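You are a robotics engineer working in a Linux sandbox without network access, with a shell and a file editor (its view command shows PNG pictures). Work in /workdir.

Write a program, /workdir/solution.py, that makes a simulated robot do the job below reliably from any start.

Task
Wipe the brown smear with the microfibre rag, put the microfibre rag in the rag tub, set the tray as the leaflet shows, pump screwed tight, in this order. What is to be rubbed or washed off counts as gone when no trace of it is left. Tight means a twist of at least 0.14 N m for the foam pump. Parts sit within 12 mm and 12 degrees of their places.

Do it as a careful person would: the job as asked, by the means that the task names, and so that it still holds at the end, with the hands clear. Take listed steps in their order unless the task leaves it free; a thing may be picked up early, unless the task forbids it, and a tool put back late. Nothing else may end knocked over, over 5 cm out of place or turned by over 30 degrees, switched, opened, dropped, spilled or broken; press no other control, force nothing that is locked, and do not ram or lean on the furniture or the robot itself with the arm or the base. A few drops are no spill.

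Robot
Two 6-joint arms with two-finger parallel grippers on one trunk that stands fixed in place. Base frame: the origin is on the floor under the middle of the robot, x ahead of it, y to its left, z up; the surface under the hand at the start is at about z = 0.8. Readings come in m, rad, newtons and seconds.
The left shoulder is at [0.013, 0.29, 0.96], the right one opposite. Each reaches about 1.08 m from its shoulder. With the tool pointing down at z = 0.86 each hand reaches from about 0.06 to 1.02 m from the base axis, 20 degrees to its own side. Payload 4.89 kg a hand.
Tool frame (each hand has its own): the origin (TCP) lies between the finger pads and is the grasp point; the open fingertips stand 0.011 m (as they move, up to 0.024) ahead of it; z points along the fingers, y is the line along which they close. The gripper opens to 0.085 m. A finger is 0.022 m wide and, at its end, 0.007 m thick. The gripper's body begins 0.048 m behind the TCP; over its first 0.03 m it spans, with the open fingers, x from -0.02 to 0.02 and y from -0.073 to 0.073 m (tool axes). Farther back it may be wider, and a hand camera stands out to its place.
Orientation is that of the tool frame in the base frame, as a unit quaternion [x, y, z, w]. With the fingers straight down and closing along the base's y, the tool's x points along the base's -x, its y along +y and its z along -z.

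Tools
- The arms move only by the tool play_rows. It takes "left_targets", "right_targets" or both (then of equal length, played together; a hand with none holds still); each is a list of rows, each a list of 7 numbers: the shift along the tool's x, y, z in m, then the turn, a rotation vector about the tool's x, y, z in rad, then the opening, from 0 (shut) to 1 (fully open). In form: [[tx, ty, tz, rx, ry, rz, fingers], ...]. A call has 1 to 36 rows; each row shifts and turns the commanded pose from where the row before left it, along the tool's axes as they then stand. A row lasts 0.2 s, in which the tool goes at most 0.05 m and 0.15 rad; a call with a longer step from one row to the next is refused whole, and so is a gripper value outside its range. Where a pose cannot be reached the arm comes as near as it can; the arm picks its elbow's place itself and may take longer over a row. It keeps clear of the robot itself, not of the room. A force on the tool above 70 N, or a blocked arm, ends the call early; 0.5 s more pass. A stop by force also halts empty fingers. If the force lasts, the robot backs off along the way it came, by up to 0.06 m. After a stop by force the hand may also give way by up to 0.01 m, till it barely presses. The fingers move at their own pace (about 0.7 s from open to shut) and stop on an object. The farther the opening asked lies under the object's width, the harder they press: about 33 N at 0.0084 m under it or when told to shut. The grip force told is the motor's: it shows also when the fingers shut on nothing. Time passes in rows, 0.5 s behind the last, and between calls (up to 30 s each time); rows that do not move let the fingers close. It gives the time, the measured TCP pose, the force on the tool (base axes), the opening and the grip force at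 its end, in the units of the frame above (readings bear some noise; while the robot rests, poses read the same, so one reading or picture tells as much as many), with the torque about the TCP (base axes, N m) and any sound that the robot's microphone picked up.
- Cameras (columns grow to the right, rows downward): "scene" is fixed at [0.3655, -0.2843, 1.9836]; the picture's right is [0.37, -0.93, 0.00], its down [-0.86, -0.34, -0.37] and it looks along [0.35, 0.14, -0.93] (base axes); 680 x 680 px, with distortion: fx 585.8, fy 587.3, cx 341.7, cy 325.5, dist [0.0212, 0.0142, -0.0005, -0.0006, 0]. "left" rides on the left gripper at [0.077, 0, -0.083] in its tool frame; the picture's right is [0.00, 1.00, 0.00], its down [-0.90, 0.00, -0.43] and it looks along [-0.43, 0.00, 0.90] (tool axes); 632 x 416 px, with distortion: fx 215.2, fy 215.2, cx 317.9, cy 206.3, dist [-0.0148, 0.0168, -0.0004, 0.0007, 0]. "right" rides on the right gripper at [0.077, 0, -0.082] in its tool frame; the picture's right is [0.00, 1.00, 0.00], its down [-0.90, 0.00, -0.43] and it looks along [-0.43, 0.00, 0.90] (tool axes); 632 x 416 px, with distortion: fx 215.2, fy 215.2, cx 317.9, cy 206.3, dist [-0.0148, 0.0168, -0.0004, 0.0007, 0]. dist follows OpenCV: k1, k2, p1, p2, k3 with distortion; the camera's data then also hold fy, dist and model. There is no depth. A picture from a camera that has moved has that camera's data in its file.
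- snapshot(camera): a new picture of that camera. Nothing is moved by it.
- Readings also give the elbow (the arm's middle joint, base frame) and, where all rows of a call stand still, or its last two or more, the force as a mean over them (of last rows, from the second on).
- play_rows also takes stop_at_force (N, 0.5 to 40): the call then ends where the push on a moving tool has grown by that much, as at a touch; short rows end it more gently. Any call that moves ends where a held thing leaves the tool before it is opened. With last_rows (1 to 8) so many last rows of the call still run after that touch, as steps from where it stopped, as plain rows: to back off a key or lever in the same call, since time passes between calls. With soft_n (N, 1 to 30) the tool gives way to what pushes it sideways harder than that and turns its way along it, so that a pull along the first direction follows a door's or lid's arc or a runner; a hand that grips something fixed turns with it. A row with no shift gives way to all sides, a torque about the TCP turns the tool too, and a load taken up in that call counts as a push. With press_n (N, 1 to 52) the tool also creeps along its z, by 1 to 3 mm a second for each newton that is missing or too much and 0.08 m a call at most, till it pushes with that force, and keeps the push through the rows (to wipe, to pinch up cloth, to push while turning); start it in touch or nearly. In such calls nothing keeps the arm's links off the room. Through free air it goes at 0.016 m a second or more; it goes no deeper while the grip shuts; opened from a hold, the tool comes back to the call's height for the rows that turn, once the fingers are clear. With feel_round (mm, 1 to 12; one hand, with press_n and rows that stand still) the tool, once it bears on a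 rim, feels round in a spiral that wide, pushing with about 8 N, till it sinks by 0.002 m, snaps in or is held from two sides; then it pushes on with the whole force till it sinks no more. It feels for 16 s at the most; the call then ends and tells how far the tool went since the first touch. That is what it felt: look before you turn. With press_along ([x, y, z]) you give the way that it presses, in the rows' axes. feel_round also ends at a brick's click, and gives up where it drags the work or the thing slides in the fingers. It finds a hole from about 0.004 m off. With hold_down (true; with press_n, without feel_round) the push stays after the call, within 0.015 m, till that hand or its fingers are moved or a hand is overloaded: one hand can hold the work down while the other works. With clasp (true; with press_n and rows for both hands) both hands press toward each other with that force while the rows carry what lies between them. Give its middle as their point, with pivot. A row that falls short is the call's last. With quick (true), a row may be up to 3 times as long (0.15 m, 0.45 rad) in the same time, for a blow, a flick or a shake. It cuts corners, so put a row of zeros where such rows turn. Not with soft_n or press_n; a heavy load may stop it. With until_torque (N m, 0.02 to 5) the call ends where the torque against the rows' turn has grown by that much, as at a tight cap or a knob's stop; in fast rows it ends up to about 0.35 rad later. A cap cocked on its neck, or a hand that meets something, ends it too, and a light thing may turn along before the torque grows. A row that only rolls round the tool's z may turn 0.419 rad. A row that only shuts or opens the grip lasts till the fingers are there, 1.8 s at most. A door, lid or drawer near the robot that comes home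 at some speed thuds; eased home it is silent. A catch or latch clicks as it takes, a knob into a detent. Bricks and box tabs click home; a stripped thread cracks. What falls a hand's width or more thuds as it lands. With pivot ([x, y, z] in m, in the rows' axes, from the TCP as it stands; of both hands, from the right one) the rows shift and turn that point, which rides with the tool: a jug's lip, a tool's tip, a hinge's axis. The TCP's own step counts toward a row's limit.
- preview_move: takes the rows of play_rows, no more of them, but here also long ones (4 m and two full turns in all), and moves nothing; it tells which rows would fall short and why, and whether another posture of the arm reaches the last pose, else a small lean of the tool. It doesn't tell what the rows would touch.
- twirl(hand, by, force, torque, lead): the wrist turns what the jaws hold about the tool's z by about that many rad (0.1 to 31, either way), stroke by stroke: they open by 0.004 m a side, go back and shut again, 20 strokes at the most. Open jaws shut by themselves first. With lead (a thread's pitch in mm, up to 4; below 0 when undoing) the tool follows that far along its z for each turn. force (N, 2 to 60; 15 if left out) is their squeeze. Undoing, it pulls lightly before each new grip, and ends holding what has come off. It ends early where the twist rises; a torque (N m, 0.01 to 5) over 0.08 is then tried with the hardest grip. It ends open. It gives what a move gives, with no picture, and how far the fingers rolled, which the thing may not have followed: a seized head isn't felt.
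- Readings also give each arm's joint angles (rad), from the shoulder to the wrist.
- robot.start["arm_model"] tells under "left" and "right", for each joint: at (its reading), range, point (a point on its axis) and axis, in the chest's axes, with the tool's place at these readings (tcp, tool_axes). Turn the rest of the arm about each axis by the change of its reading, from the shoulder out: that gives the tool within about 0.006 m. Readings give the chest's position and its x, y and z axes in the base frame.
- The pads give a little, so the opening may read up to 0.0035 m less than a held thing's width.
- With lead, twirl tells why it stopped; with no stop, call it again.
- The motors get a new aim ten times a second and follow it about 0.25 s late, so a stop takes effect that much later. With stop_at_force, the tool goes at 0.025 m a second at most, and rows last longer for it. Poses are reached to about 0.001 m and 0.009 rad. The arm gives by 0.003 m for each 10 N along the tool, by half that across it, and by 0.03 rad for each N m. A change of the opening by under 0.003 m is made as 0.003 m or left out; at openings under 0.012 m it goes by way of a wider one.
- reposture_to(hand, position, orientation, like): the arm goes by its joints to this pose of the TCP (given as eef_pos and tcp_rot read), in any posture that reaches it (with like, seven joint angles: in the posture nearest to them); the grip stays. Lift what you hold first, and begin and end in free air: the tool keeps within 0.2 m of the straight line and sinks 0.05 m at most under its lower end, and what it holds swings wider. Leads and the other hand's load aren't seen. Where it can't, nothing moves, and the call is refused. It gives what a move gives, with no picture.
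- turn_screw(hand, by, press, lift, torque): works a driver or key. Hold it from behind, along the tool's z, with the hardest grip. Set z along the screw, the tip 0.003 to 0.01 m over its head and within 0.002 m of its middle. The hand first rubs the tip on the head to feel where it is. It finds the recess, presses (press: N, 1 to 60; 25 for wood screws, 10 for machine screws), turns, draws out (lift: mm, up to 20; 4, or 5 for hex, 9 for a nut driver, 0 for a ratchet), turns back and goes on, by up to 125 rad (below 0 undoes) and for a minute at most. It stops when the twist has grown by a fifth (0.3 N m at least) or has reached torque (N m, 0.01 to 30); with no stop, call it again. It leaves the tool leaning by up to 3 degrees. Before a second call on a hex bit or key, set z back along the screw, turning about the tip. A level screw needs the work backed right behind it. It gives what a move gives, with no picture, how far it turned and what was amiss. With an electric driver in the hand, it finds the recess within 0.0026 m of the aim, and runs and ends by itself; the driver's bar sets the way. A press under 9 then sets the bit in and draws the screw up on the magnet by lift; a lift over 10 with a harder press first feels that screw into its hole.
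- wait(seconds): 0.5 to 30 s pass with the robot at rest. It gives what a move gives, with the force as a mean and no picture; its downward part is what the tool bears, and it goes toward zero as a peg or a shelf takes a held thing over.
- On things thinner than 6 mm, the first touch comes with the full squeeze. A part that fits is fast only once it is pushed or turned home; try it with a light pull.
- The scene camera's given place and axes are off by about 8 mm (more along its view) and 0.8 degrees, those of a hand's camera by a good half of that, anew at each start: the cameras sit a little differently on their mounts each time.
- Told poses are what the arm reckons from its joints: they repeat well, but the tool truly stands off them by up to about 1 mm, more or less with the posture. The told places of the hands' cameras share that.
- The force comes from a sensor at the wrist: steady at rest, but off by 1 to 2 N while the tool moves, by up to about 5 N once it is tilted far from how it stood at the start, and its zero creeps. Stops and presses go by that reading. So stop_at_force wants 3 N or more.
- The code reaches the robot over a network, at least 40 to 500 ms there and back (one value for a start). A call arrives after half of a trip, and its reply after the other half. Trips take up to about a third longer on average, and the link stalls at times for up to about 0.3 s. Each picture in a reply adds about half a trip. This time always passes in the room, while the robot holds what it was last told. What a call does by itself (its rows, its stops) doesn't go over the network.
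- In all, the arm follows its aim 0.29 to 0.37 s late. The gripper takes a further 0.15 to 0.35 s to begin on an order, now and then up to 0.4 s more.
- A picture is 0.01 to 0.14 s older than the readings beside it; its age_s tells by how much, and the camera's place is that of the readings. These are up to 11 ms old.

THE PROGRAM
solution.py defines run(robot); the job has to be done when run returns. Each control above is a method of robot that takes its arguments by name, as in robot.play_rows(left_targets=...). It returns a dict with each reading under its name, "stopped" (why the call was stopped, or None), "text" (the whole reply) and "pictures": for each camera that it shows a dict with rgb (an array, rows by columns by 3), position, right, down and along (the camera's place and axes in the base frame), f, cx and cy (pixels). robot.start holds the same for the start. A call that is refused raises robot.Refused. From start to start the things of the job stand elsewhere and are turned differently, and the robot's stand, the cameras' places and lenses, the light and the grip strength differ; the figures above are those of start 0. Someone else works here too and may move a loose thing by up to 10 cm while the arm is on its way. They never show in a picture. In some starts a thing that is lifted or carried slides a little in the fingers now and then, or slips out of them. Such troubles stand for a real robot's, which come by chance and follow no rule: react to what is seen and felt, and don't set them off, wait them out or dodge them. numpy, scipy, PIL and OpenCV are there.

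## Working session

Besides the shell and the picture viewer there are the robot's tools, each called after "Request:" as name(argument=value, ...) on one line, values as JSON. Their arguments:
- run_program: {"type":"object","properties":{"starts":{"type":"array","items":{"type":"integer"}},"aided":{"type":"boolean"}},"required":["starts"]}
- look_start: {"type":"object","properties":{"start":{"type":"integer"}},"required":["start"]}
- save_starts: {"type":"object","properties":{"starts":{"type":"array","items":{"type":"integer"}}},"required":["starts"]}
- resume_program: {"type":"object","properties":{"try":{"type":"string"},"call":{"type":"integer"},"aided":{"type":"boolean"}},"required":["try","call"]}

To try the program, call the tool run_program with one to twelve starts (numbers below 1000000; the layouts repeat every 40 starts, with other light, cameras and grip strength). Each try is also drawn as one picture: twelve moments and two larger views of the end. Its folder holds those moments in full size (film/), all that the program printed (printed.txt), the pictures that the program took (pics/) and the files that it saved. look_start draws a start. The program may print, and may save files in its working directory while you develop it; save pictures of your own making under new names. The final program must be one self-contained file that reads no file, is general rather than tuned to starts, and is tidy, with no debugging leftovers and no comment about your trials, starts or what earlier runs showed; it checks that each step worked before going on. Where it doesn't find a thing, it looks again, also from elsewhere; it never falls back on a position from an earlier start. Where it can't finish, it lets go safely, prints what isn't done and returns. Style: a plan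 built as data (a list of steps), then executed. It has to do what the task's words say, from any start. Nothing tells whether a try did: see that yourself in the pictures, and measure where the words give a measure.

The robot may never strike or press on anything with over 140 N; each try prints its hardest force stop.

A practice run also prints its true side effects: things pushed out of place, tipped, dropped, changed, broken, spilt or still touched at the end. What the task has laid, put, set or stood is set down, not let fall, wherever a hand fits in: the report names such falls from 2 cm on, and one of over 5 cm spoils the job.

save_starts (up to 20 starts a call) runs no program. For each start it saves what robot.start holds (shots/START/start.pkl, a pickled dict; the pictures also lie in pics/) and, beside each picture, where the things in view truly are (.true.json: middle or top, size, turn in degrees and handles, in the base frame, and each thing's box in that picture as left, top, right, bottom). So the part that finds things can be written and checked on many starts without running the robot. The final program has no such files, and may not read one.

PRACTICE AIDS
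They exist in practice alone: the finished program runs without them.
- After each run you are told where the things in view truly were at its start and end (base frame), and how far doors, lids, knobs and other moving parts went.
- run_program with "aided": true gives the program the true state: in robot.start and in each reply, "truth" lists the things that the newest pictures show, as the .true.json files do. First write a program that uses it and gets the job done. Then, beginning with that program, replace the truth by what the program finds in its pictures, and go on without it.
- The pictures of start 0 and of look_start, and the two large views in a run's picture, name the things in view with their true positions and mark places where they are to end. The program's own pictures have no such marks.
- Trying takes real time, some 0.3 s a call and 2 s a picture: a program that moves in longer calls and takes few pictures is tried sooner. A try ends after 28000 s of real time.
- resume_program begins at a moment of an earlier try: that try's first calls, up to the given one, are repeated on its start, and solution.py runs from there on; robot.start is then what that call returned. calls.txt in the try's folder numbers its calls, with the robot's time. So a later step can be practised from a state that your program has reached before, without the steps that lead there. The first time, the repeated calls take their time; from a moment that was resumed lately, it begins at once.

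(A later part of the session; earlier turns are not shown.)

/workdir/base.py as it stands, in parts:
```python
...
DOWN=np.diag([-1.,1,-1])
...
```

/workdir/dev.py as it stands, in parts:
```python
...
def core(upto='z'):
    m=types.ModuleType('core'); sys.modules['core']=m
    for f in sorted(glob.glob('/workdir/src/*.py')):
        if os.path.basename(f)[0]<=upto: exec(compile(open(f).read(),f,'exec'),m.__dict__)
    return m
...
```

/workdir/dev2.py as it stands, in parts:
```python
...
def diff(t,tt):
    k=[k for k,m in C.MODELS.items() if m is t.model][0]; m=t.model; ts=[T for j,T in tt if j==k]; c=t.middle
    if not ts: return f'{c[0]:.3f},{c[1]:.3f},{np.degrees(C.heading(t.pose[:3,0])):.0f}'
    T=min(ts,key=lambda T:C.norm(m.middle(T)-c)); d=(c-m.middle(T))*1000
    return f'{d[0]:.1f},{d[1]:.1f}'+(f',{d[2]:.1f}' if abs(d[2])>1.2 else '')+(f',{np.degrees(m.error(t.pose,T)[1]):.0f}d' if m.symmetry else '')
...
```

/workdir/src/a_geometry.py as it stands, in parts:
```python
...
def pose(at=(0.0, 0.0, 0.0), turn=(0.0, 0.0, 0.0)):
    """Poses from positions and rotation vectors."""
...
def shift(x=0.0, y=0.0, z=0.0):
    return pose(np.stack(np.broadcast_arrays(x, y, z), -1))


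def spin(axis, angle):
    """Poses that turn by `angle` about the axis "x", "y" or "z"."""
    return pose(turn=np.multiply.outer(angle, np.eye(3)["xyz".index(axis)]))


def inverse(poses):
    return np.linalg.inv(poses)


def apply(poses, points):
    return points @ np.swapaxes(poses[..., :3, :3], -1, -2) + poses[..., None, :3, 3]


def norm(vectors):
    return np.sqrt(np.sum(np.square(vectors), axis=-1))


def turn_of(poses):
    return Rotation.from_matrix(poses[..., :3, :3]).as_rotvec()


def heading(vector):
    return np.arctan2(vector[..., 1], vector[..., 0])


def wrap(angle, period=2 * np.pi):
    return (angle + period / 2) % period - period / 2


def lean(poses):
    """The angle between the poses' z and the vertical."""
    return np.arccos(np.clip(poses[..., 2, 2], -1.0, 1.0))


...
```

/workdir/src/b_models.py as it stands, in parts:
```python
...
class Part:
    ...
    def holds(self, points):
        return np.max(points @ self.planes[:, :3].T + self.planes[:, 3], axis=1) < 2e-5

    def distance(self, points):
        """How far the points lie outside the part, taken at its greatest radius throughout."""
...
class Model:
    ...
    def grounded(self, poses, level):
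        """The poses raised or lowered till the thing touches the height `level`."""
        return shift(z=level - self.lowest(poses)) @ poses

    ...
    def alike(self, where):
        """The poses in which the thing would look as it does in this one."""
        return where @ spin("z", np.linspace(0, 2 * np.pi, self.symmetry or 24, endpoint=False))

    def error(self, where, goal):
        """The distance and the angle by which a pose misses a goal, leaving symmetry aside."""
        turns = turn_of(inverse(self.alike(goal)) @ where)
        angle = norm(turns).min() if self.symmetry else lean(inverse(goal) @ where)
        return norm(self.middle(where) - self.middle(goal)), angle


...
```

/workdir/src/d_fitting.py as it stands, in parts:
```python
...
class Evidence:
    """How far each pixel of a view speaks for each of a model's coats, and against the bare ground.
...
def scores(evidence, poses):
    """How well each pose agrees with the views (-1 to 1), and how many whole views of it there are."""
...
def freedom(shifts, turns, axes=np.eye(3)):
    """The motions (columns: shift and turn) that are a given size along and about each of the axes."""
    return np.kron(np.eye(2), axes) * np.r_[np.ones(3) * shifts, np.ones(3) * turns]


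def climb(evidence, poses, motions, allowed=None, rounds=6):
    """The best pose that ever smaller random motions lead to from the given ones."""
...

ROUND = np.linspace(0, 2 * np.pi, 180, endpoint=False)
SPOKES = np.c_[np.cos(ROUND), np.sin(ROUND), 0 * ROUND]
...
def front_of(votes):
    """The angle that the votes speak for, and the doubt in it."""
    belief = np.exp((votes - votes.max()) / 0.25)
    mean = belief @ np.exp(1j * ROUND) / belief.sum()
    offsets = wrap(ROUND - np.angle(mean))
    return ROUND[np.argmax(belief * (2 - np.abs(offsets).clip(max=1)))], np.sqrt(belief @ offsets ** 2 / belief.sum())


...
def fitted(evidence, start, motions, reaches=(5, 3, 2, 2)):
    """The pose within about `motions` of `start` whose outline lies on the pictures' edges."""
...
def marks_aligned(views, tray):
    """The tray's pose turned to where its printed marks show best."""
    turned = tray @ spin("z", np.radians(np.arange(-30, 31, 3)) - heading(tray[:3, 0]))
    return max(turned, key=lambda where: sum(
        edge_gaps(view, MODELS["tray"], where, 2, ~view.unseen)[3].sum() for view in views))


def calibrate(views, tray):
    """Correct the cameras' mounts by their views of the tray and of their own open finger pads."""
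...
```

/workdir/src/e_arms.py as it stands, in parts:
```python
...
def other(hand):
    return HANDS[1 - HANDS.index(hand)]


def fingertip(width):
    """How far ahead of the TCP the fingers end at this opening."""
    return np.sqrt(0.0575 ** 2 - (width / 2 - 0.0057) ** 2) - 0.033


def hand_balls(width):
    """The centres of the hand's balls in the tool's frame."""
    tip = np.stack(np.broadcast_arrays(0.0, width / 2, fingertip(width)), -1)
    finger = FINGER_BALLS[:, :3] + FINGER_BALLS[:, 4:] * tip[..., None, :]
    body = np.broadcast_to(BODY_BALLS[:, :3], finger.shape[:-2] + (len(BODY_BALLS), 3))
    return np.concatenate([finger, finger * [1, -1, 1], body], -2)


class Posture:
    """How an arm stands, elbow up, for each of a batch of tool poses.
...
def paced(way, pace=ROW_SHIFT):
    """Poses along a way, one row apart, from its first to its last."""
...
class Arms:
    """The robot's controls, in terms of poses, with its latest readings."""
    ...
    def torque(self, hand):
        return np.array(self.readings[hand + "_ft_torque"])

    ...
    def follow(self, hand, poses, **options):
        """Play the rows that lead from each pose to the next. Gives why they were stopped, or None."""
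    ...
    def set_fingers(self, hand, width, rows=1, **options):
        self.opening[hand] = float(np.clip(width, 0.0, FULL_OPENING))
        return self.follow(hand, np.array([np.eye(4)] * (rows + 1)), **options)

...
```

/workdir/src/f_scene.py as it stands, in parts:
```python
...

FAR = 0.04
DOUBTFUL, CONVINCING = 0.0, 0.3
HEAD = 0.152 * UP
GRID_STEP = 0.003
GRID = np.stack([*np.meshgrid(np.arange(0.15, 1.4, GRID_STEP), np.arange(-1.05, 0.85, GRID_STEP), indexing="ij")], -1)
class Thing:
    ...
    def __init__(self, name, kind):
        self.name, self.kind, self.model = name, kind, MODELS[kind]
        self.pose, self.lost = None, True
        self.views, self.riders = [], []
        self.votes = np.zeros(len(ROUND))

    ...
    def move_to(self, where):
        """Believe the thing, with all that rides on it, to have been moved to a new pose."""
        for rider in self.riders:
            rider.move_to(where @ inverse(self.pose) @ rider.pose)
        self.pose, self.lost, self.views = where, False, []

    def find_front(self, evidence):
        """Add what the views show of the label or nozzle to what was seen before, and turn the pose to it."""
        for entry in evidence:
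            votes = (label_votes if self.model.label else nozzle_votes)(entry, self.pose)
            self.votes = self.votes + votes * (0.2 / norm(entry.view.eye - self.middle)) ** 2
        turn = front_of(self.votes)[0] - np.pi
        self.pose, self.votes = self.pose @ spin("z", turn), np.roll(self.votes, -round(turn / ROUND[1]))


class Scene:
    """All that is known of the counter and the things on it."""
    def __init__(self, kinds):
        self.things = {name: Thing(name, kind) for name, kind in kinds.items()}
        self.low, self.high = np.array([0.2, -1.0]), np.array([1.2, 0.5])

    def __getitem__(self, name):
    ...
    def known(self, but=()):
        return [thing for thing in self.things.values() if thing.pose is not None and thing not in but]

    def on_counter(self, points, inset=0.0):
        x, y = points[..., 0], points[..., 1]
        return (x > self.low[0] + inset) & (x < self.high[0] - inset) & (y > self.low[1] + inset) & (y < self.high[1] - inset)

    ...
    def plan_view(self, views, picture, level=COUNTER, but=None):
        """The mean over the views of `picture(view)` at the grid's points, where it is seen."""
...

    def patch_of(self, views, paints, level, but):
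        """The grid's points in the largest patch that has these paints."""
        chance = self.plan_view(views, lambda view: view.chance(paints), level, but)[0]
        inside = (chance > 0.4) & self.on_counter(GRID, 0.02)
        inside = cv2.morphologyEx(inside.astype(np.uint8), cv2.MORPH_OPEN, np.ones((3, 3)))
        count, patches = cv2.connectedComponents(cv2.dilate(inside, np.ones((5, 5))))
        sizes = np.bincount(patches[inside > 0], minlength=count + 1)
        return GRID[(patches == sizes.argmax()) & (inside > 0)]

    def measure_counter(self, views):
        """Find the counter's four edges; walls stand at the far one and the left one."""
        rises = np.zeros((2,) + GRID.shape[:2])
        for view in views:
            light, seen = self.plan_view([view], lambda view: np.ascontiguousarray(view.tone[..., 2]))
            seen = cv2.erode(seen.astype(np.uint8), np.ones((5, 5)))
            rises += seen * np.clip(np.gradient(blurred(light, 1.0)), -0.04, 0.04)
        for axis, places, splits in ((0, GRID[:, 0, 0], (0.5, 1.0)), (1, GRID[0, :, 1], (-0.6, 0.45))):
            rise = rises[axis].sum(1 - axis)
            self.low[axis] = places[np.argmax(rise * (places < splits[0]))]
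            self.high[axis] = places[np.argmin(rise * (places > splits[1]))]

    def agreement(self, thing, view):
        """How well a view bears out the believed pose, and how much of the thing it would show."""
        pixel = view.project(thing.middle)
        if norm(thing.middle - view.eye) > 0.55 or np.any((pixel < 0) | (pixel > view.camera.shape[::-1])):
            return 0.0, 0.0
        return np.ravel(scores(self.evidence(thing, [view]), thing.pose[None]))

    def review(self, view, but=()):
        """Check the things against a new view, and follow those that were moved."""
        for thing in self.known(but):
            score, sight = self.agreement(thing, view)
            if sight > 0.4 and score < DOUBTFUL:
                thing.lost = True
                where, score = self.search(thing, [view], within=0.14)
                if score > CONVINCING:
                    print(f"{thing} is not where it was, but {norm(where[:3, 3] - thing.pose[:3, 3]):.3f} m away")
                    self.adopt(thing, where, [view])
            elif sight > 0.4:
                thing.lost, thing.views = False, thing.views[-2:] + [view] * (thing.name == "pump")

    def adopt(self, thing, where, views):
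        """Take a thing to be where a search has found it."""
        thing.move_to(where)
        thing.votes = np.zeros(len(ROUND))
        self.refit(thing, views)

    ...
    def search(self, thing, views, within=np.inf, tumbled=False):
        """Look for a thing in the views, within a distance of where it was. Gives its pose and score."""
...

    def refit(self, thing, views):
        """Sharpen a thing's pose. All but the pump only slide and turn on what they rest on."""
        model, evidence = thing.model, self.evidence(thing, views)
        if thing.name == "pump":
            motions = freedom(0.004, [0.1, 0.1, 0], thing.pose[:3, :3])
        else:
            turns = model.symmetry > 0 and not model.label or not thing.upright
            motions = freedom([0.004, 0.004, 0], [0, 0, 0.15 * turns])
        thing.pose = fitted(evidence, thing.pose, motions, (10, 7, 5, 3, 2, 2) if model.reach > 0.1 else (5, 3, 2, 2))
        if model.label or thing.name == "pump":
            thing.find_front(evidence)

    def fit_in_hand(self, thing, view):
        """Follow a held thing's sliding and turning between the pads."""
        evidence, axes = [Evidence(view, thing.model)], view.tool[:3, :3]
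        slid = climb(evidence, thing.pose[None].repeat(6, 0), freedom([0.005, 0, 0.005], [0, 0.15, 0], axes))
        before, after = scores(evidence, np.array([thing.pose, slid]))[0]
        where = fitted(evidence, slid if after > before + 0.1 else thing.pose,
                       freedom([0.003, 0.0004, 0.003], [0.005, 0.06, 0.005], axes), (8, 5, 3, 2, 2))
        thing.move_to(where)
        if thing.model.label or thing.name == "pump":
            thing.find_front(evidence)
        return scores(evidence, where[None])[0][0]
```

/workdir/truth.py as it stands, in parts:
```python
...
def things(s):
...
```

View /workdir/v/a.png

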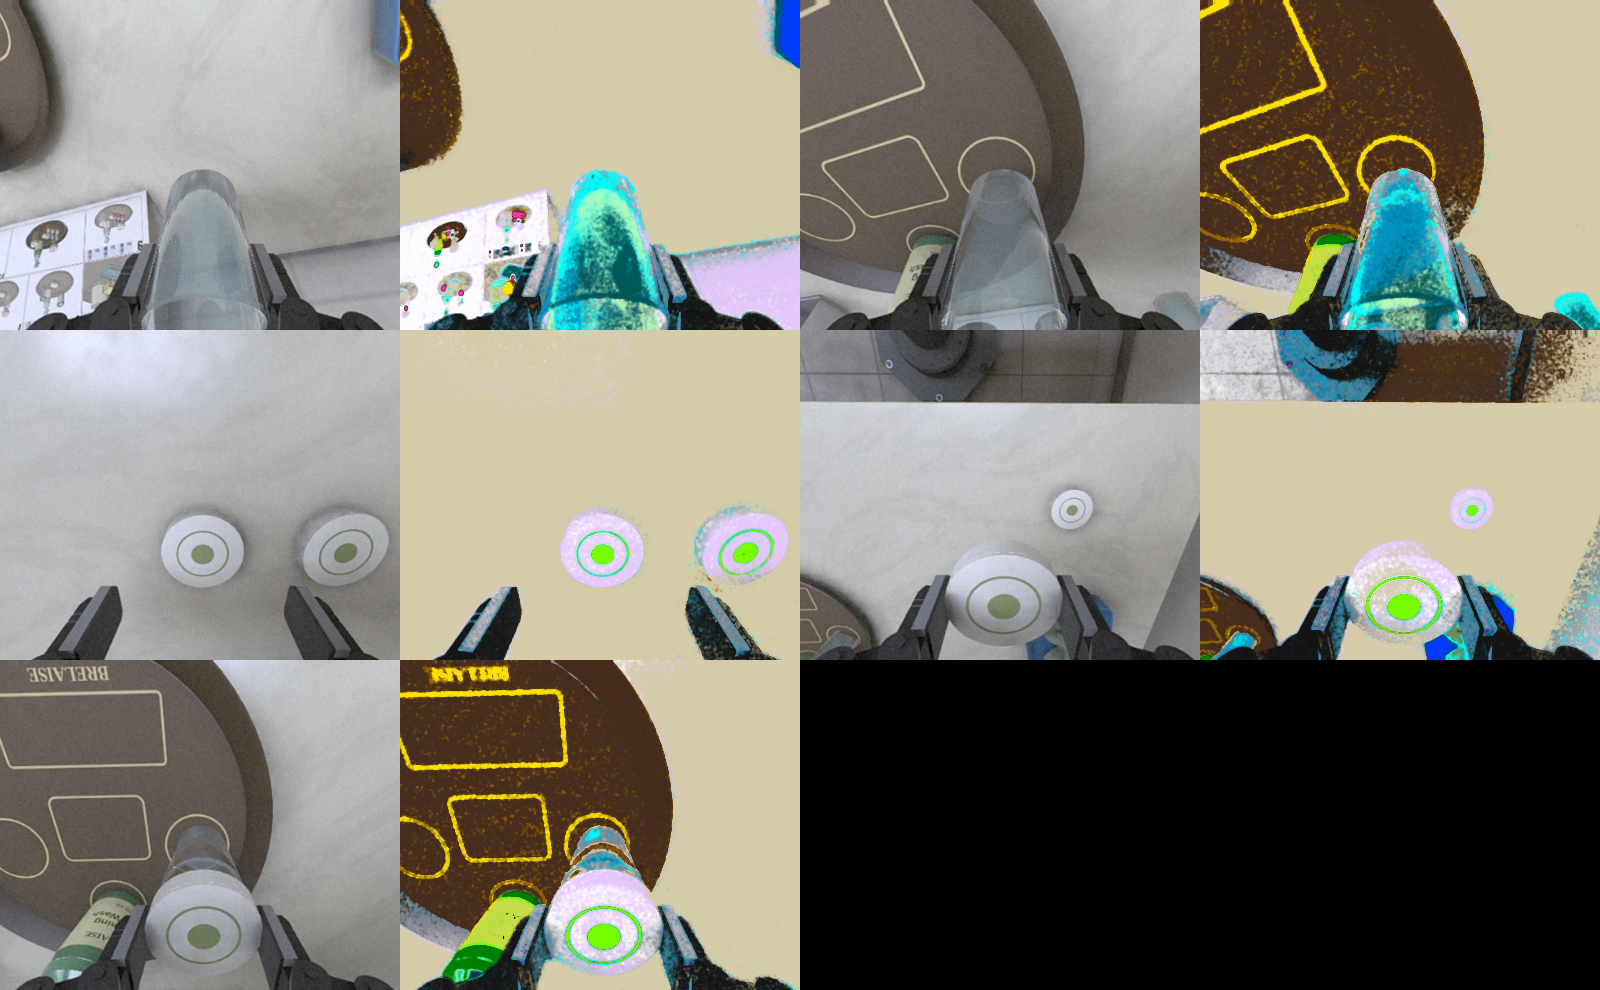

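```bash
cd /workdir && python - <<'E'
import re
p='src/f_scene.py'; s=open(p).read()
s=s.replace('''        self.views, self.riders = [], []
''','''        self.riders = []
''')
s=s.replace("self.pose, self.lost, self.views = where, False, []","self.pose, self.lost = where, False")
s=s.replace('''                thing.lost, thing.views = False, thing.views[-2:] + [view] * (thing.name == "pump")
''','''                thing.lost = False
''')
i=s.index('    def refit(self, thing, views):')
s=s[:i]+'''    def refit(self, thing, views):
        """Sharpen a thing's pose. All but the pump only slide and turn on what they rest on."""
        model, evidence = thing.model, self.evidence(thing, views)
        thing.pose = fitted(evidence, thing.pose, thing.play(), (10, 7, 5, 3, 2, 2) if model.reach > 0.1 else (5, 3, 2, 2))
        thing.find_front(evidence)

    def track(self, thing, view):
        """Follow a thing that should be about where it was, and say whether the view bears it out."""
        evidence = self.evidence(thing, [view])
        thing.move_to(improved(evidence, thing.pose, 2 * thing.play()))
        self.refit(thing, [view])
        thing.lost = scores(evidence, thing.pose[None])[0][0] < DOUBTFUL
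        return not thing.lost

    def track_in_hand(self, thing, view):
        """Follow a held thing's sliding and turning between the pads, and say whether it is still there."""
        evidence, axes = [Evidence(view, thing.model)], view.tool[:3, :3]
        slid = improved(evidence, thing.pose, freedom([0.005, 0, 0.005], [0, 0.15, 0], axes))
        thing.move_to(fitted(evidence, slid, freedom([0.003, 0.0004, 0.003], [0.005, 0.06, 0.005], axes), (8, 5, 3, 2, 2)))
        thing.find_front(evidence)
        return scores(evidence, thing.pose[None])[0][0] > DOUBTFUL
'''
s=s.replace('''    def find_front(self, evidence):
        """Add what the views show of the label or nozzle to what was seen before, and turn the pose to it."""
''','''    def play(self):
        """The motions by which the believed pose may be wrong."""
        if self.kind == "pump":
            return freedom(0.004, [0.1, 0.1, 0], self.pose[:3, :3])
        turns = self.model.symmetry > 0 and not self.model.label or not self.upright
        return freedom([0.004, 0.004, 0], [0, 0, turns * min(0.15, 0.006 / self.model.reach)])

    def find_front(self, evidence):
        """Add what the views show of the label or nozzle to what was seen before, and turn the pose to it."""
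        if not self.model.label and self.kind != "pump":
            return
''')
open(p,'w').write(s)
p='src/d_fitting.py'; s=open(p).read()
s=s.replace('''ROUND = np.linspace''','''def improved(evidence, start, motions):
    """A pose near `start` that agrees clearly better with the views, or else `start`."""
    found = climb(evidence, start[None].repeat(6, 0), motions)
    before, after = scores(evidence, np.array([start, found]))[0]
    return found if after > before + 0.1 else start


ROUND = np.linspace''',1)
open(p,'w').write(s)
E
cat > src/g_planning.py <<'E'


# ------------------------------------------------------------------ planning

STAND_OFF, LIFT, FINGER_ROOM = 0.085, 0.04, 0.0045
ANY_SIDE = np.radians(np.arange(0, 360, 15))
ENDS, SIDES = np.radians([0, 180]), np.radians([90, 270])
NO_LOAD = np.zeros((0, 4))
COLLAR_GRIP = shift(z=0.124) @ DOWN


class Setback(Exception):
    """Something went wrong that another try may mend."""


class Grasps:
    """The ways to grip a kind of thing, as tool poses in its frame.

    Each grip gives its width, the turns about z that it allows, the height of the fingers'
    lowest corner, how far they reach past the thing's axis, and a cost.
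    """

    def __init__(self, kind, squeeze, *grips):
        self.squeeze, found = squeeze, []
        for width, turns, low, bite, cost in grips:
            turn, tilt = (a.ravel() for a in np.meshgrid(turns, np.radians(np.arange(-110, 111, 10))))
            height = low + bite * np.abs(np.cos(tilt)) + 0.011 * np.abs(np.sin(tilt))
            poses = shift(z=height) @ spin("z", turn) @ spin("y", tilt) @ DOWN @ shift(z=bite - fingertip(width))
            balls = apply(poses[:, None] @ shift(z=-np.linspace(0, 0.06, 7)), hand_balls(width + 2 * FINGER_ROOM))
            gaps = np.min([part.distance(balls.reshape(-1, 3)) for part in MODELS[kind].solids], axis=0)
            poses = poses[(gaps.reshape(balls.shape[:-1]) - BALL_RADII[:balls.shape[2]]).min((1, 2)) > 0.002]
            found.append((poses, np.full(len(poses), width), np.full(len(poses), cost)))
        self.poses, self.widths, self.costs = (np.concatenate(column) for column in zip(*found))


GRASPS = {
    "bottle": Grasps("bottle", .012, (.054, ANY_SIDE, .064, .01, 0), (.054, ANY_SIDE, .04, .012, .1)),
    "pump": Grasps("pump", .012, (.0366, ANY_SIDE, .09, .009, 0), (.0314, ANY_SIDE, .143, .006, 3)),
    "dish": Grasps("dish", .007, (.055, SIDES, .0035, .004, 0), (.078, ENDS, .0035, .004, .2)),
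    "soap": Grasps("soap", .007, (.0376, SIDES, .012, .003, 0), (.0596, ENDS, .012, .003, .1)),
    "glass": Grasps("glass", .005, (.05, ANY_SIDE, .05, .012, 0)),
    "cover": Grasps("cover", .004, (.058, ANY_SIDE, .0035, .004, 0)),
    "block": Grasps("block", .009, (.042, SIDES, .005, .006, 0)),
    **dict.fromkeys(("orange", "blue", "pink"), Grasps(
        "pink", .009, (.027, ANY_SIDE, .042, .012, 0), (.027, ANY_SIDE, .04, .005, .3)))}
STEADYING = Grasps("bottle", .012, (.054, ANY_SIDE, .03, .012, 0))

Transfer = namedtuple("Transfer", "cost hand grasp width goal")
NO_TRANSFER = Transfer(np.inf, None, None, None, None)


class Goal:
    """Where a thing is to go: any of some poses on a support or on the counter, `sink` deep within it."""

    def __init__(self, places, support=None, sink=0.0):
        self.places, self.support, self.sink, self.rise = places, support, sink, sink + 0.025

    @property
    def poses(self):
        return self.places if self.support is None else self.support.pose @ self.places

    def met_by(self, thing):
        misses = np.array([thing.model.error(thing.pose, where) for where in self.poses])
        return not thing.lost and (misses < [0.007, 0.135]).all(1).any()


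def gazing(target, yaw, pitch, distance):
    """Tool poses whose camera sees a point, clear of the fingers, along `yaw` and `pitch` from straight down."""
    eyes = pose(target) @ spin("z", yaw) @ spin("y", -pitch) @ shift(z=distance) @ DOWN
    return eyes @ spin("y", 0.22) @ shift(-0.077, 0, 0.083)


def strain(hand, *tools):
    """The cost of how near to its limits the arm comes in the given batches of poses."""
    ease = np.min([Posture(hand, batch).ease for batch in np.broadcast_arrays(*tools)], axis=0)
    return np.where(ease > 0, 1.5 * (1 - ease) ** 2, np.inf)


def station_strain(hand, tools, rise):
    """The cost of gripping or letting go in these poses, of standing off from them and of rising."""
    slant = lean(tools @ DOWN)
    return (strain(hand, tools, tools @ shift(z=-STAND_OFF), shift(z=rise) @ tools)
            + np.where(slant < 1.45, slant ** 2, np.inf) + 0.4 * (-tools[..., 2, 0]).clip(0))


def crowding(gaps, room=0.015):
    """The cost of gaps to obstacles (the last axis) that are less than `room`."""
    return np.where(gaps.min(-1) > 0.001, np.sum((1 - gaps / room).clip(0) ** 2, -1), np.inf)


def apart(balls, others):
    """How far each set of one arm's balls stays from all the given sets of the other's."""
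    big = BALL_RADII > 0.02
    gaps = cdist(balls[..., big, :].reshape(-1, 3), others[..., big, :].reshape(-1, 3))
    gaps = (gaps.reshape(len(gaps), -1, big.sum()) - BALL_RADII[big]).min((1, 2))
    return (gaps.reshape(balls.shape[:-2] + (-1,)) - BALL_RADII[big]).min(-1)


class Planner:
    """Chooses grasps, resting places, viewpoints and ways that keep clear of the scene."""

    def __init__(self, scene, arms):
        self.scene, self.arms = scene, arms

    def gaps(self, hand, tools, width, but=()):
        return self.scene.gaps(Posture(hand, tools).balls(width), 1.1 * BALL_RADII - 0.0007, but)

    def detour(self, hand, tools):
        """The cost of getting from where the hand is to these poses."""
        here = self.arms.tool(hand)
        return (0.15 * np.abs(Posture(hand, tools).roll - Posture(hand, here).roll)
                + norm(tools[..., :3, 3] - here[:3, 3]))

    def station_crowding(self, hand, tools, widths, rise, but):
        opened = tools[:, None] @ shift(z=-np.array([0, 0.02, 0.05, STAND_OFF]))
        shut = shift(z=[0, rise / 2, rise]) @ tools[:, None]
        widths = np.minimum(widths[:, None] + np.repeat([2 * FINGER_ROOM, 0], [4, 3]), FULL_OPENING)
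        return 2 * crowding(self.gaps(hand, np.concatenate([opened, shut], 1), widths, but).min(1))

    def transfer(self, thing, start, goal):
        """The cheapest way to take a thing from a pose to a goal in a single grasp."""
        grasps, goals, best = GRASPS[thing.kind], goal.poses, NO_TRANSFER
        for hand in HANDS:
            picks = start @ grasps.poses
            first = grasps.costs + station_strain(hand, picks, LIFT) + 0.3 * self.detour(hand, picks)
            usable = np.flatnonzero(first < best.cost)
            places = goals[:, None] @ grasps.poses[usable]
            costs = first[usable] + station_strain(hand, places, goal.rise)
            costs += 0.05 * np.abs(Posture(hand, places).roll - Posture(hand, picks[usable]).roll)
            live = costs.min(0) < best.cost
            if not live.any():
                continue
            costs[:, live] += self.station_crowding(hand, picks[usable[live]], grasps.widths[usable[live]], LIFT, [thing])
            order = np.argsort(costs.ravel())
            for chunk in np.split(order, range(150, 1501, 150))[:-1]:
                place, k = np.unravel_index(chunk[costs.ravel()[chunk] < best.cost], costs.shape)
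                if len(k):
                    widths = grasps.widths[usable[k]]
                    totals = costs[place, k] + self.station_crowding(
                        hand, places[place, k], widths, goal.rise, [thing, *thing.riders])
                    n = totals.argmin()
                    if totals[n] < best.cost:
                        best = Transfer(totals[n], hand, grasps.poses[usable[k[n]]], widths[n], goal)
        return best

    def placement(self, hand, thing, goal):
        """Which of a goal's poses the held thing is best brought to."""
        tools = goal.poses @ inverse(thing.pose) @ self.arms.tool(hand)
        widths = np.full(len(tools), self.arms.width(hand))
        costs = (station_strain(hand, tools, goal.rise) + self.detour(hand, tools)
                 + self.station_crowding(hand, tools, widths, goal.rise, [thing, *thing.riders]))
        if np.isinf(costs.min()):
            raise Setback(f"{thing} cannot be set down there as it is held")
        return costs.argmin()

    def free_spots(self, thing, towards, count):
        """Roomy points of the counter near a given one, well away from the smear and from each other."""
        spots = GRID[::8, ::8].reshape(-1, 2)
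        spots = spots[self.scene.on_counter(spots, thing.model.reach + 0.03) & (spots[:, 0] > 0.4)]
        size = thing.model.reach if thing.kind in ("pump", "block") or not thing.upright else 0.03
        room = self.scene.gaps(np.c_[spots, np.full(len(spots), COUNTER + 0.02)][:, None], size + 0.04, [thing])
        costs = norm(spots - towards[:2]) + 0.5 * crowding(room[:, 1:] + 0.025, 0.06).clip(max=20)
        costs += 9.0 * (cdist(spots, self.scene.smear[::10]) < RAG_SWEEP + size + 0.01).any(1)
        for _ in range(count):
            spot = spots[costs.argmin()]
            costs += norm(spots - spot) < 0.12
            yield spot

    def resting_poses(self, thing, spot, turns):
        """Poses of the thing on a spot of the counter: upright if it is, or else in any way that it can lie."""
        rests = thing.model.rests[1:] if thing.kind == "pump" else thing.model.rests[:1 if thing.upright else None]
        poses = (spin("z", np.linspace(0, 2 * np.pi, turns, endpoint=False))[:, None] @ rests).reshape(-1, 4, 4)
        return pose((np.r_[spot, 0] - thing.model.middle(poses)) * [1, 1, 0] + COUNTER * UP) @ poses

    def relay(self, thing, goal):
        """The cheapest transfer to a resting place from which the goal can be reached, costed with that."""
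        best = NO_TRANSFER
        for spot in self.free_spots(thing, (thing.middle + 2 * goal.poses[0, :3, 3]) / 3 * [0.7, 1, 1], 2):
            for rest in self.resting_poses(thing, spot, 8 if thing.model.symmetry else 1):
                first = self.transfer(thing, thing.pose, Goal(rest[None]))
                if first.cost < best.cost:
                    cost = first.cost + self.transfer(thing, rest, goal).cost
                    best = first._replace(cost=cost) if cost < best.cost else best
        return best

    def opening(self, hand, tool, width):
        """The opening with which the fingers best keep clear of a thing and its neighbours."""
        widths = np.minimum(width + 2 * np.linspace(0.013, FINGER_ROOM, 5), FULL_OPENING)
        tools = np.broadcast_to(tool @ shift(z=-np.array([0, 0.02, 0.05])), (5, 3, 4, 4))
        return widths[np.argmin(np.sum((1 - self.gaps(hand, tools, widths[:, None]).min(1) / 0.012).clip(0) ** 2, -1))]

    def stance(self, hand, points, width, yaws=ANY_SIDE):
        """The cost and the orientation, leaning as little as may be, that best bring the tool to all the points."""
        yaw, tilt, side = (a.ravel() for a in np.meshgrid(yaws, np.radians([0, 8, 16, 24, 32]), ANY_SIDE[::3]))
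        turns = pose(turn=tilt[:, None] * SPOKES[(side / ROUND[1]).round().astype(int)]) @ spin("z", yaw) @ DOWN
        tools = pose(points) @ turns[:, None]
        costs = (strain(hand, tools, shift(z=0.16) @ tools).max(1) + 4 * tilt ** 2 + 12 * turns[:, 2, 1] ** 2
                 + crowding(self.gaps(hand, tools, width)[..., 1:].min(1), 0.03) + self.detour(hand, tools[:, 0]))
        return costs.min(), turns[costs.argmin()]

    def steadying(self, bottle):
        """The cost, the hand and the tool pose that best steady a bottle while the other hand screws the pump on."""
        but, options = [self.scene["bottle"], self.scene["pump"]], []
        above = bottle @ shift(z=0.02) @ spin("z", ANY_SIDE[::2]) @ COLLAR_GRIP
        for hand in HANDS:
            driver, tools = other(hand), bottle @ STEADYING.poses
            costs = (station_strain(hand, tools, 0.0) + strain(driver, above, shift(z=LIFT) @ above).min()
                     + crowding(self.gaps(driver, above, FULL_OPENING, but).min(0))
                     + self.station_crowding(hand, tools, STEADYING.widths, 0.0, but))
            between_arms = apart(Posture(hand, tools).balls(0.054), Posture(driver, above).balls(FULL_OPENING))
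            costs += 3 * crowding(between_arms[:, None] - 0.02, 0.05)
            options.append((costs.min(), hand, tools[costs.argmin()]))
        return min(options, key=lambda option: option[0])

    def viewpoint(self, hands, target, sides, pitch, distance, but=()):
        """A hand and a tool pose whose camera sees a point from about one of the given sides and this pitch."""
        side, slope, far, flip = (a.ravel() for a in np.meshgrid(
            ANY_SIDE, pitch + np.array([-0.17, 0, 0.17]), distance + np.array([0, 0.06, 0.12]), ENDS))
        tools = gazing(target, side + np.pi - flip, slope * np.cos(flip), far)
        eyes = apply(tools, np.array([[0.077, 0, -0.083]]))
        sight = target + (eyes - target) * np.linspace(0.05, 0.6, 12)[:, None]
        costs = (np.abs(wrap(side[:, None] - sides)).min(1) ** 2 + 4 * (slope - pitch) ** 2 + 4 * (far - distance)
                 + 2.0 * (self.scene.gaps(sight, 0.004, but)[:, 3:].min(-1) < 0))
        options = []
        for hand in hands:
            totals = (costs + strain(hand, tools) + self.detour(hand, tools)
                      + crowding(self.gaps(hand, tools, FULL_OPENING) - 0.012, 0.025))
            if len(hands) == 1:
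                totals += crowding(apart(Posture(hand, tools).balls(FULL_OPENING), self.arms.balls(other(hand)))[:, None] - 0.05, 0.05)
            options.append((totals.min(), hand, tools[totals.argmin()]))
        cost, hand, tool = min(options, key=lambda option: option[0])
        if np.isinf(cost):
            raise Setback("no camera can be brought there")
        return hand, tool

    def ways(self, hand, start, end, count):
        """Random ways that rise, cross in a bow while the tool turns, and sink."""
        low = min(start[2, 3], end[2, 3])
        height = low + np.where(np.arange(count) < 16, 0.02 * np.arange(count), RANDOM.uniform(0, 0.3, count))
        wild = np.arange(count)[:, None] >= 16
        share = np.linspace(0, 1, 25)
        places = start[:3, 3] + share[:, None] * (end - start)[:3, 3] + np.zeros((count, 1, 3))
        places[..., :2] += (4 * share * (1 - share))[:, None] * (wild * RANDOM.normal(size=(count, 2)) * 0.09)[:, None]
        places[..., 2] = height[:, None].clip(start[2, 3]) * (1 - share) + height[:, None].clip(end[2, 3]) * share
        *_, z, w = Rotation.from_matrix((end @ inverse(start))[:3, :3]).as_quat()
        unrolled = Posture(hand, start).roll - Posture(hand, end).roll
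        yaw = unrolled + wrap(2 * np.arctan2(z, w) - unrolled)
        progress = share ** np.exp(wild * RANDOM.normal(size=(count, 1)) * 0.3)
        rest = turn_of(inverse(start) @ spin("z", -yaw) @ end)
        crossing = spin("z", progress * yaw) @ start @ pose(turn=progress[..., None] * rest)
        crossing[..., :3, 3] = places
        legs = np.linspace(0, 1, 4, endpoint=False)[:, None, None]
        return np.concatenate([start + legs * (crossing[:, :1] - start), crossing,
                               end + legs[::-1] * (crossing[:, -1:] - end)], 1)

    def route(self, hand, end, load=NO_LOAD, but=()):
        """Poses, one row apart, that take the tool and its load (balls in its frame) clear of all to a pose."""
        start, width = self.arms.tool(hand), max(self.arms.opening[hand], min(self.arms.width(hand), FULL_OPENING))
        radii = np.r_[BALL_RADII, load[:, 3]]
        for count in (50, 200, 200):
            ways = self.ways(hand, start, end, count)
            posture = Posture(hand, ways)
            balls = posture.balls(width)
            gaps = np.concatenate([self.scene.gaps(np.concatenate([balls, apply(ways, load[:, :3])], -2), radii, but),
                                   apart(balls, self.arms.balls(other(hand)))[..., None] / 2], -1)
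            least = np.minimum(gaps[:, :1], gaps[:, -1:]).clip(max=0.012) - 0.003
            free = ((gaps > least).all((1, 2)) & (posture.ease > posture.ease[0, 0].clip(max=0) - 0.1).all(1)
                    & (np.abs(np.diff(posture.roll)) < 1.5).all(1))
            lengths = norm(np.diff(ways[..., :3, 3], axis=1)) + 0.1 * np.abs(np.diff(posture.roll))
            heights = ways[:, 1:, 2, 3] - COUNTER
            burden = (1 + 60 * np.sum((1 - gaps[:, 1:] / 0.033).clip(0) ** 2, -1) + (1 - posture.ease[:, 1:]) ** 2
                      + (20 * (heights - heights.min()) if len(load) else 40 * (0.14 - heights).clip(0)))
            costs = np.where(free, np.sum(lengths * burden, 1), np.inf)
            if free.any():
                way = ways[costs.argmin()]
                legs = [paced(leg, pace)[1:] for leg, pace in ((way[:5], 0.022), (way[4:-4], ROW_SHIFT), (way[-5:], 0.022))
                        if not np.allclose(leg[0], leg[-1], atol=1e-4)]
                return np.concatenate([way[:1], *legs])
        raise Setback(f"no free way for the {hand} hand")
E
python - <<'E'
p='/workdir/src/f_scene.py'; s=open(p).read()
s=s.replace('''        self.low, self.high = np.array([0.2, -1.0]), np.array([1.2, 0.5])
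''','''        self.low, self.high = np.array([0.2, -1.0]), np.array([1.2, 0.8])
        self.smear = np.zeros((0, 2))
''')
s=s.replace("FAR = 0.04\n","FAR, RAG_SWEEP = 0.04, 0.08\n")
open(p,'w').write(s)
E
cat > src/h_skills.py <<'E'


# ------------------------------------------------------------------ skills

PARKED = {"left": shift(0.33, 0.25, 1.12) @ DOWN, "right": shift(0.36, -0.42, 1.12) @ DOWN}
HANGING_RAG = np.array([(0, 0, .04, .045)] + [(x, y, .075, .03) for x in (-.04, .04) for y in (-.025, .025)])
SWEEP = [np.array([x, y, COUNTER]) for x, y in (
    (.6, -.3), (.9, -.3), (.9, -.6), (.6, -.65), (.4, -.35), (.6, .1), (.9, .1), (.85, .35), (.5, .3))]
TOUCH, COSTLY, RELAY_COST = 4.0, 3.5, 1.5
DITHERS = [(0, 0), (0, 0), (.002, 0), (-.002, 0), (0, .002), (0, -.002)]


def near(first, second, distance, angle):
    step = inverse(first) @ second
    return norm(step[:3, 3]) < distance and norm(turn_of(step)) < angle


class Worker:
    """Looking, taking, carrying and setting down, each checked as it is done.

    One hand works at a time: `hand` holds the thing `held` in the pose `grip`, or the rag.
    """

    def __init__(self, robot, kinds):
        self.arms, self.scene = Arms(robot), Scene(kinds)
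        self.planner = Planner(self.scene, self.arms)
        self.hand = self.held = self.grip = self.held_width = None
        self.has_rag = False

    def carried(self, hand):
        return [self.held, *self.held.riders] if self.held and hand == self.hand else []

    def after_move(self, hand, stopped):
        """Keep track of what the hand holds. Passes on why the move was stopped."""
        if self.carried(hand):
            self.held.move_to(self.arms.tool(hand) @ self.grip)
            if self.arms.width(hand) < self.held_width - 0.002:
                self.check_grip(self.arms.view(hand))
        if self.has_rag and hand == self.hand and self.arms.width(hand) < 0.0012:
            self.has_rag = False
            raise Setback("the rag has slipped out of the fingers")
        return stopped

    def go(self, hand, *targets, **options):
        return self.after_move(hand, self.arms.go(hand, *targets, **options))

    def travel(self, hand, end):
        """Take a hand, with what it holds, through free air to a pose."""
        carried = self.carried(hand)
        shells = [apply(inverse(self.arms.tool(hand)) @ thing.pose, thing.model.shell) for thing in carried]
        load = np.vstack([HANGING_RAG if self.has_rag and hand == self.hand else NO_LOAD]
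                         + [np.c_[shell, np.zeros(len(shell))] for shell in shells])
        if near(self.arms.tool(hand), end, 0.002, 0.02):
            return
        stopped = self.after_move(hand, self.arms.follow(hand, self.planner.route(hand, end, load, carried)))
        if stopped or not near(self.arms.tool(hand), end, 0.015, 0.06):
            raise Setback(f"the {hand} hand did not get where it should ({stopped})")

    def make_way_for(self, hand):
        self.travel(other(hand), PARKED[other(hand)])

    def look(self, hand):
        view = self.arms.view(hand)
        self.scene.review(view, but=self.carried(self.hand))
        return view

    def inspect(self, target, sides=ANY_SIDE, pitch=0.15, distance=0.3, but=()):
        """Bring a free hand's camera to look at a point."""
        busy = self.held or self.has_rag
        hand, tool = self.planner.viewpoint([other(self.hand)] if busy else HANDS, target, sides, pitch, distance, but)
        if not busy:
            self.make_way_for(hand)
        self.travel(hand, tool)
        return self.look(hand)

    def find(self, thing):
        """Look for a lost thing, first round where it was and then all over the counter."""
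        views = []
        for k, spot in enumerate(([] if thing.pose is None else [thing.middle] * 3) + SWEEP):
            views = views[-1:] + [self.inspect(spot, np.pi + 2.1 * k, 0.4)]
            if thing.lost:
                where, score = self.scene.search(thing, views, tumbled=True)
                if score > CONVINCING:
                    self.scene.adopt(thing, where, views)
            if not thing.lost:
                return
        raise Setback(f"{thing} is nowhere to be seen")

    def read_label(self, thing):
        """Look at a labelled thing from the side till it is clear which way it faces."""
        for k in range(3):
            if not thing.model.label or not thing.upright or thing.lost or front_of(thing.votes)[1] < 0.06:
                return
            edges = heading(-thing.pose[:3, 0]) + np.array([-1, 1]) * (LABEL_SPAN + 0.5 * k)
            self.scene.track(thing, self.inspect(thing.middle, edges, 0.8, 0.2, [thing]))

    def approach(self, thing, transfer):
        """Stand off from a grasp and look. Says whether the thing is as the grasp was planned for."""
        hand, tool = transfer.hand, thing.pose @ transfer.grasp
        self.make_way_for(hand)
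        self.arms.opening[hand] = self.planner.opening(hand, tool, transfer.width)
        self.travel(hand, tool @ shift(z=-STAND_OFF))
        return self.scene.track(thing, self.look(hand)) and near(tool, thing.pose @ transfer.grasp, 0.008, 0.1)

    def close_on(self, hand, thing, tool, width, squeeze):
        """Advance from the stand-off and grip a thing, or back off again if it is not there."""
        self.arms.go(hand, tool @ shift(z=-STAND_OFF), tool @ shift(z=-0.065), pace=0.02)
        trouble = self.arms.go(hand, tool, pace=0.005, stop_at_force=TOUCH)
        opening = self.arms.opening[hand]
        if not trouble:
            self.arms.set_fingers(hand, width - squeeze)
            if -min(0.005, 0.7 * squeeze) < self.arms.width(hand) - width < 0.004:
                return
            trouble = f"the fingers stand {self.arms.width(hand):.4f} m apart"
        self.withdraw(hand, opening)
        raise Setback(f"{thing} was not gripped: {trouble}")

    def withdraw(self, hand, opening):
        self.arms.set_fingers(hand, opening)
        self.arms.go(hand, self.arms.tool(hand) @ shift(z=-STAND_OFF), pace=0.025)

    def take(self, thing, transfer):
        hand = transfer.hand
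        self.close_on(hand, thing, thing.pose @ transfer.grasp, transfer.width, GRASPS[thing.kind].squeeze)
        self.hand, self.held, self.grip = hand, thing, inverse(transfer.grasp)
        self.held_width = self.arms.width(hand)
        for support in self.scene.known():
            support.riders = [rider for rider in support.riders if rider is not thing]
        self.go(hand, shift(z=LIFT) @ self.arms.tool(hand), pace=0.015)
        self.check_grip(self.look(hand))

    def check_grip(self, view):
        """Measure how the held thing sits in the fingers, or give it up as fallen."""
        thing, width = self.held, self.arms.width(self.hand)
        if self.scene.track_in_hand(thing, view) and width > self.arms.opening[self.hand] + 0.001:
            self.grip, self.held_width = inverse(view.tool) @ thing.pose, width
            return
        thing.move_to(thing.model.grounded(thing.pose, COUNTER))
        thing.lost, self.held = True, None
        raise Setback(f"{thing} has slipped out of the fingers")

    def hover(self, goal):
        """Bring the held thing over a goal as both are seen from there. Gives the pose it is to sink to."""
        hand, thing = self.hand, self.held
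        for _ in range(4):
            place = self.planner.placement(hand, thing, goal)
            self.travel(hand, shift(z=goal.rise) @ goal.poses[place] @ inverse(self.grip))
            view = self.look(hand)
            self.check_grip(view)
            if goal.support and not self.scene.track(goal.support, view):
                raise Setback(f"{goal.support} is not where it was")
            if near(shift(z=goal.rise) @ goal.poses[place], thing.pose, 0.01, 0.1):
                return goal.poses[place]
        raise Setback(f"{thing} does not stay still in the fingers")

    def put(self, goal):
        """Lower the held thing till it bears, and let go if it has gone all the way down."""
        hand, thing = self.hand, self.held
        for dither in DITHERS:
            where = self.hover(goal)
            tool = shift(*dither) @ where @ inverse(self.grip)
            self.go(hand, shift(z=goal.rise - 0.005) @ tool, shift(z=goal.sink + 0.008) @ tool, pace=0.012)
            self.go(hand, shift(z=-0.008) @ tool, pace=0.002 + goal.sink / 40, stop_at_force=TOUCH)
            if thing.pose[2, 3] - where[2, 3] < 0.006:
                break
            print(f"{thing} has caught {thing.pose[2, 3] - where[2, 3]:.3f} m above its place")
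            self.go(hand, shift(z=goal.rise) @ tool, pace=0.015)
        else:
            raise Setback(f"{thing} will not go down into its place")
        thing.move_to(where)
        self.held = None
        if goal.support:
            goal.support.riders.append(thing)
        self.withdraw(hand, self.planner.opening(hand, self.arms.tool(hand), self.held_width))
        self.scene.track(thing, self.look(hand))

    def bring(self, thing, goal):
        """Bring a thing to a goal, by way of a resting place where one grasp cannot do it."""
        for _ in range(8):
            for needed in (goal.support, thing):
                if needed and needed.lost:
                    self.find(needed)
            self.read_label(thing)
            if goal.met_by(thing):
                return
            transfer = self.planner.transfer(thing, thing.pose, goal)
            if transfer.cost > COSTLY:
                relay = self.planner.relay(thing, goal)
                transfer = relay if relay.cost + RELAY_COST < transfer.cost else transfer
            if np.isinf(transfer.cost):
                raise Setback(f"there is no way to grip {thing}")
            if self.approach(thing, transfer):
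                self.take(thing, transfer)
                self.put(transfer.goal)
        raise Setback(f"{thing} does not end up in its place")

    def aside(self, thing, count=1):
        """A goal on the free counter near a thing."""
        turns = 24 if thing.model.symmetry and self.held else 1
        return Goal(np.concatenate([self.planner.resting_poses(thing, spot, turns)
                                    for spot in self.planner.free_spots(thing, thing.middle, count)]))

    def drag(self, thing, way):
        """Draw the tray or the tub over the counter, with the fingers inside its leading wall."""
        start, ahead = thing.middle, way / norm(way)
        points = thing.pose[:3, 3] + 0.034 * UP + np.arange(0, 0.2, 0.001)[:, None] * ahead
        gaps = thing.model.solids[0].distance(apply(inverse(thing.pose), points - 0.02 * UP))
        first, last = points[np.argmax(gaps < 0.028)], points[np.argmax(gaps < 0.011)] + way
        cost, turn, hand = min((self.planner.stance(hand, [first], 0.03, heading(way) + ENDS) + (hand,) for hand in HANDS),
                               key=lambda option: option[0])
        if np.isinf(cost):
            raise Setback(f"there is no way to reach into {thing}")
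        self.make_way_for(hand)
        self.arms.opening[hand] = 0.03
        self.travel(hand, pose(first + 0.06 * UP) @ turn)
        if self.scene.track(thing, self.look(hand)) and norm(thing.middle - start) < 0.008:
            if not self.go(hand, pose(first) @ turn, pace=0.005, stop_at_force=TOUCH):
                self.go(hand, pose(last) @ turn, pace=0.005, stop_at_force=15)
                thing.move_to(pose(way + self.arms.tool(hand)[:3, 3] - last) @ thing.pose)
            self.go(hand, pose(0.1 * UP - 0.01 * ahead) @ self.arms.tool(hand), pace=0.02)
            self.scene.track(thing, self.look(hand))
        return thing.middle - start
E
cat > src/i_job.py <<'E'


# ------------------------------------------------------------------ the job

KINDS = {"tray": "tray", "leaflet": "leaflet", "tub": "tub", "stand": "stand", "bottle": "bottle",
         "block": "block", "dish": "dish", "soap": "soap", "pump": "pump",
         "orange miniature": "orange", "blue miniature": "blue", "pink miniature": "pink",
         "right glass": "glass", "left glass": "glass", "right cover": "cover", "left cover": "cover"}

# Each part's place: on what, where on it, and how deep within it.
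SEATS = {
    "bottle": ("tray", shift(*BOTTLE_MARK, TRAY_FLOOR), 0.0),
    "pump": ("bottle", shift(z=0.021), 0.104),
    "dish": ("tray", shift(z=TRAY_FLOOR), 0.0),
    "soap": ("dish", shift(z=DISH_FLOOR), 0.012),
    "right glass": ("tray", shift(GLASS_MARK[0], -GLASS_MARK[1], TRAY_FLOOR), 0.0),
    "left glass": ("tray", shift(*GLASS_MARK, TRAY_FLOOR), 0.0),
    "right cover": ("right glass", shift(z=0.071), 0.014),
    "left cover": ("left glass", shift(z=0.071), 0.014),
    "block": ("tray", shift(*BLOCK_MARK, TRAY_FLOOR), 0.0),
    "orange miniature": ("block", shift(0, HOLE_PITCH, HOLE_FLOOR), 0.019),
    "blue miniature": ("block", shift(0, 0, HOLE_FLOOR), 0.019),
    "pink miniature": ("block", shift(0, -HOLE_PITCH, HOLE_FLOOR), 0.019),
}

# Views of the whole counter (hand, x, y, yaw, pitch), and of the tray (hand, yaw, pitch).
OVERVIEW = [("left", .45, .25, 0, .07), ("right", .48, -.45, 0, .07), ("right", .89, -.58, 0, .45),
            ("right", .85, -.25, -.17, .42), ("left", .87, .28, .09, .45), ("left", .83, .05, .17, .42)]
TRAY_VIEWS = [("left", 1.22, .15), ("left", -1.4, .32), ("right", -1.22, .15), ("right", 1.4, .32)]

RAG_PAINTS, RAG_OPENING, RAG_ROOM = ("rag", "purple"), 0.06, 0.025
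PINCH_HEIGHT, RAG_CARRIED = COUNTER + 0.03, COUNTER + 0.17
LANE, WIPING_PUSH = 0.03, 8.0
SCREWING_PUSH, TIGHT, ROLL_RANGE, THREAD_PITCH = 10.0, 0.3, 2.8, 0.004


def raised(points, height):
    points = np.asarray(points)
    return np.concatenate([points, np.full(points.shape[:-1] + (1,), height)], -1)


class Job(Worker):
    """The steps of the job. Each can be tried again after a setback, and ends only when seen to be done."""

    def __init__(self, robot):
        super().__init__(robot, KINDS)
        self.rag = None
        self.dragged = {"tray": np.zeros(3), "tub": np.zeros(3)}

    def survey(self):
        """Calibrate the cameras on the tray, and find the counter's edges, the things, the smear and the rag."""
        scene, tray, views = self.scene, self.scene["tray"], []

        def gaze(hand, *sight):
            if len(views) > 1:
                self.make_way_for(hand)
            self.travel(hand, gazing(*sight))
            views.append(self.arms.view(hand))

        for hand, x, y, yaw, pitch in OVERVIEW:
            self.arms.opening[hand] = FULL_OPENING
            gaze(hand, (x, y, COUNTER), yaw, pitch, 0.43)
        scene.measure_counter(views)
        for thing in (tray, scene["leaflet"]):
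            where, score = scene.search(thing, views)
            if where is None:
                raise Setback(f"{thing} is not to be seen")
            scene.adopt(thing, where, views)
        for hand, yaw, pitch in TRAY_VIEWS:
            gaze(hand, tray.middle, yaw, pitch, 0.32)
        close = views[len(OVERVIEW):]
        tray.pose = calibrate(views, marks_aligned(close, tray.pose))
        scene.measure_counter(views[:len(OVERVIEW)])
        for thing in list(scene.things.values())[1:]:
            where, score = scene.search(thing, views)
            if score > CONVINCING / 2:
                scene.adopt(thing, where, views)
        scene.smear = scene.patch_of(views, ["smear"], COUNTER, but=())
        self.rag = scene.patch_of(close, RAG_PAINTS, COUNTER + 0.012, but=[tray])
        if not len(scene.smear) or not len(self.rag):
            raise Setback("the smear or the rag is not to be seen")
        views.clear()
        for thing in scene.things.values():
            if thing.lost:
                self.find(thing)

    def gap_to_smear(self, thing, poses):
        """How near a thing in these poses comes to the smear, seen from above."""
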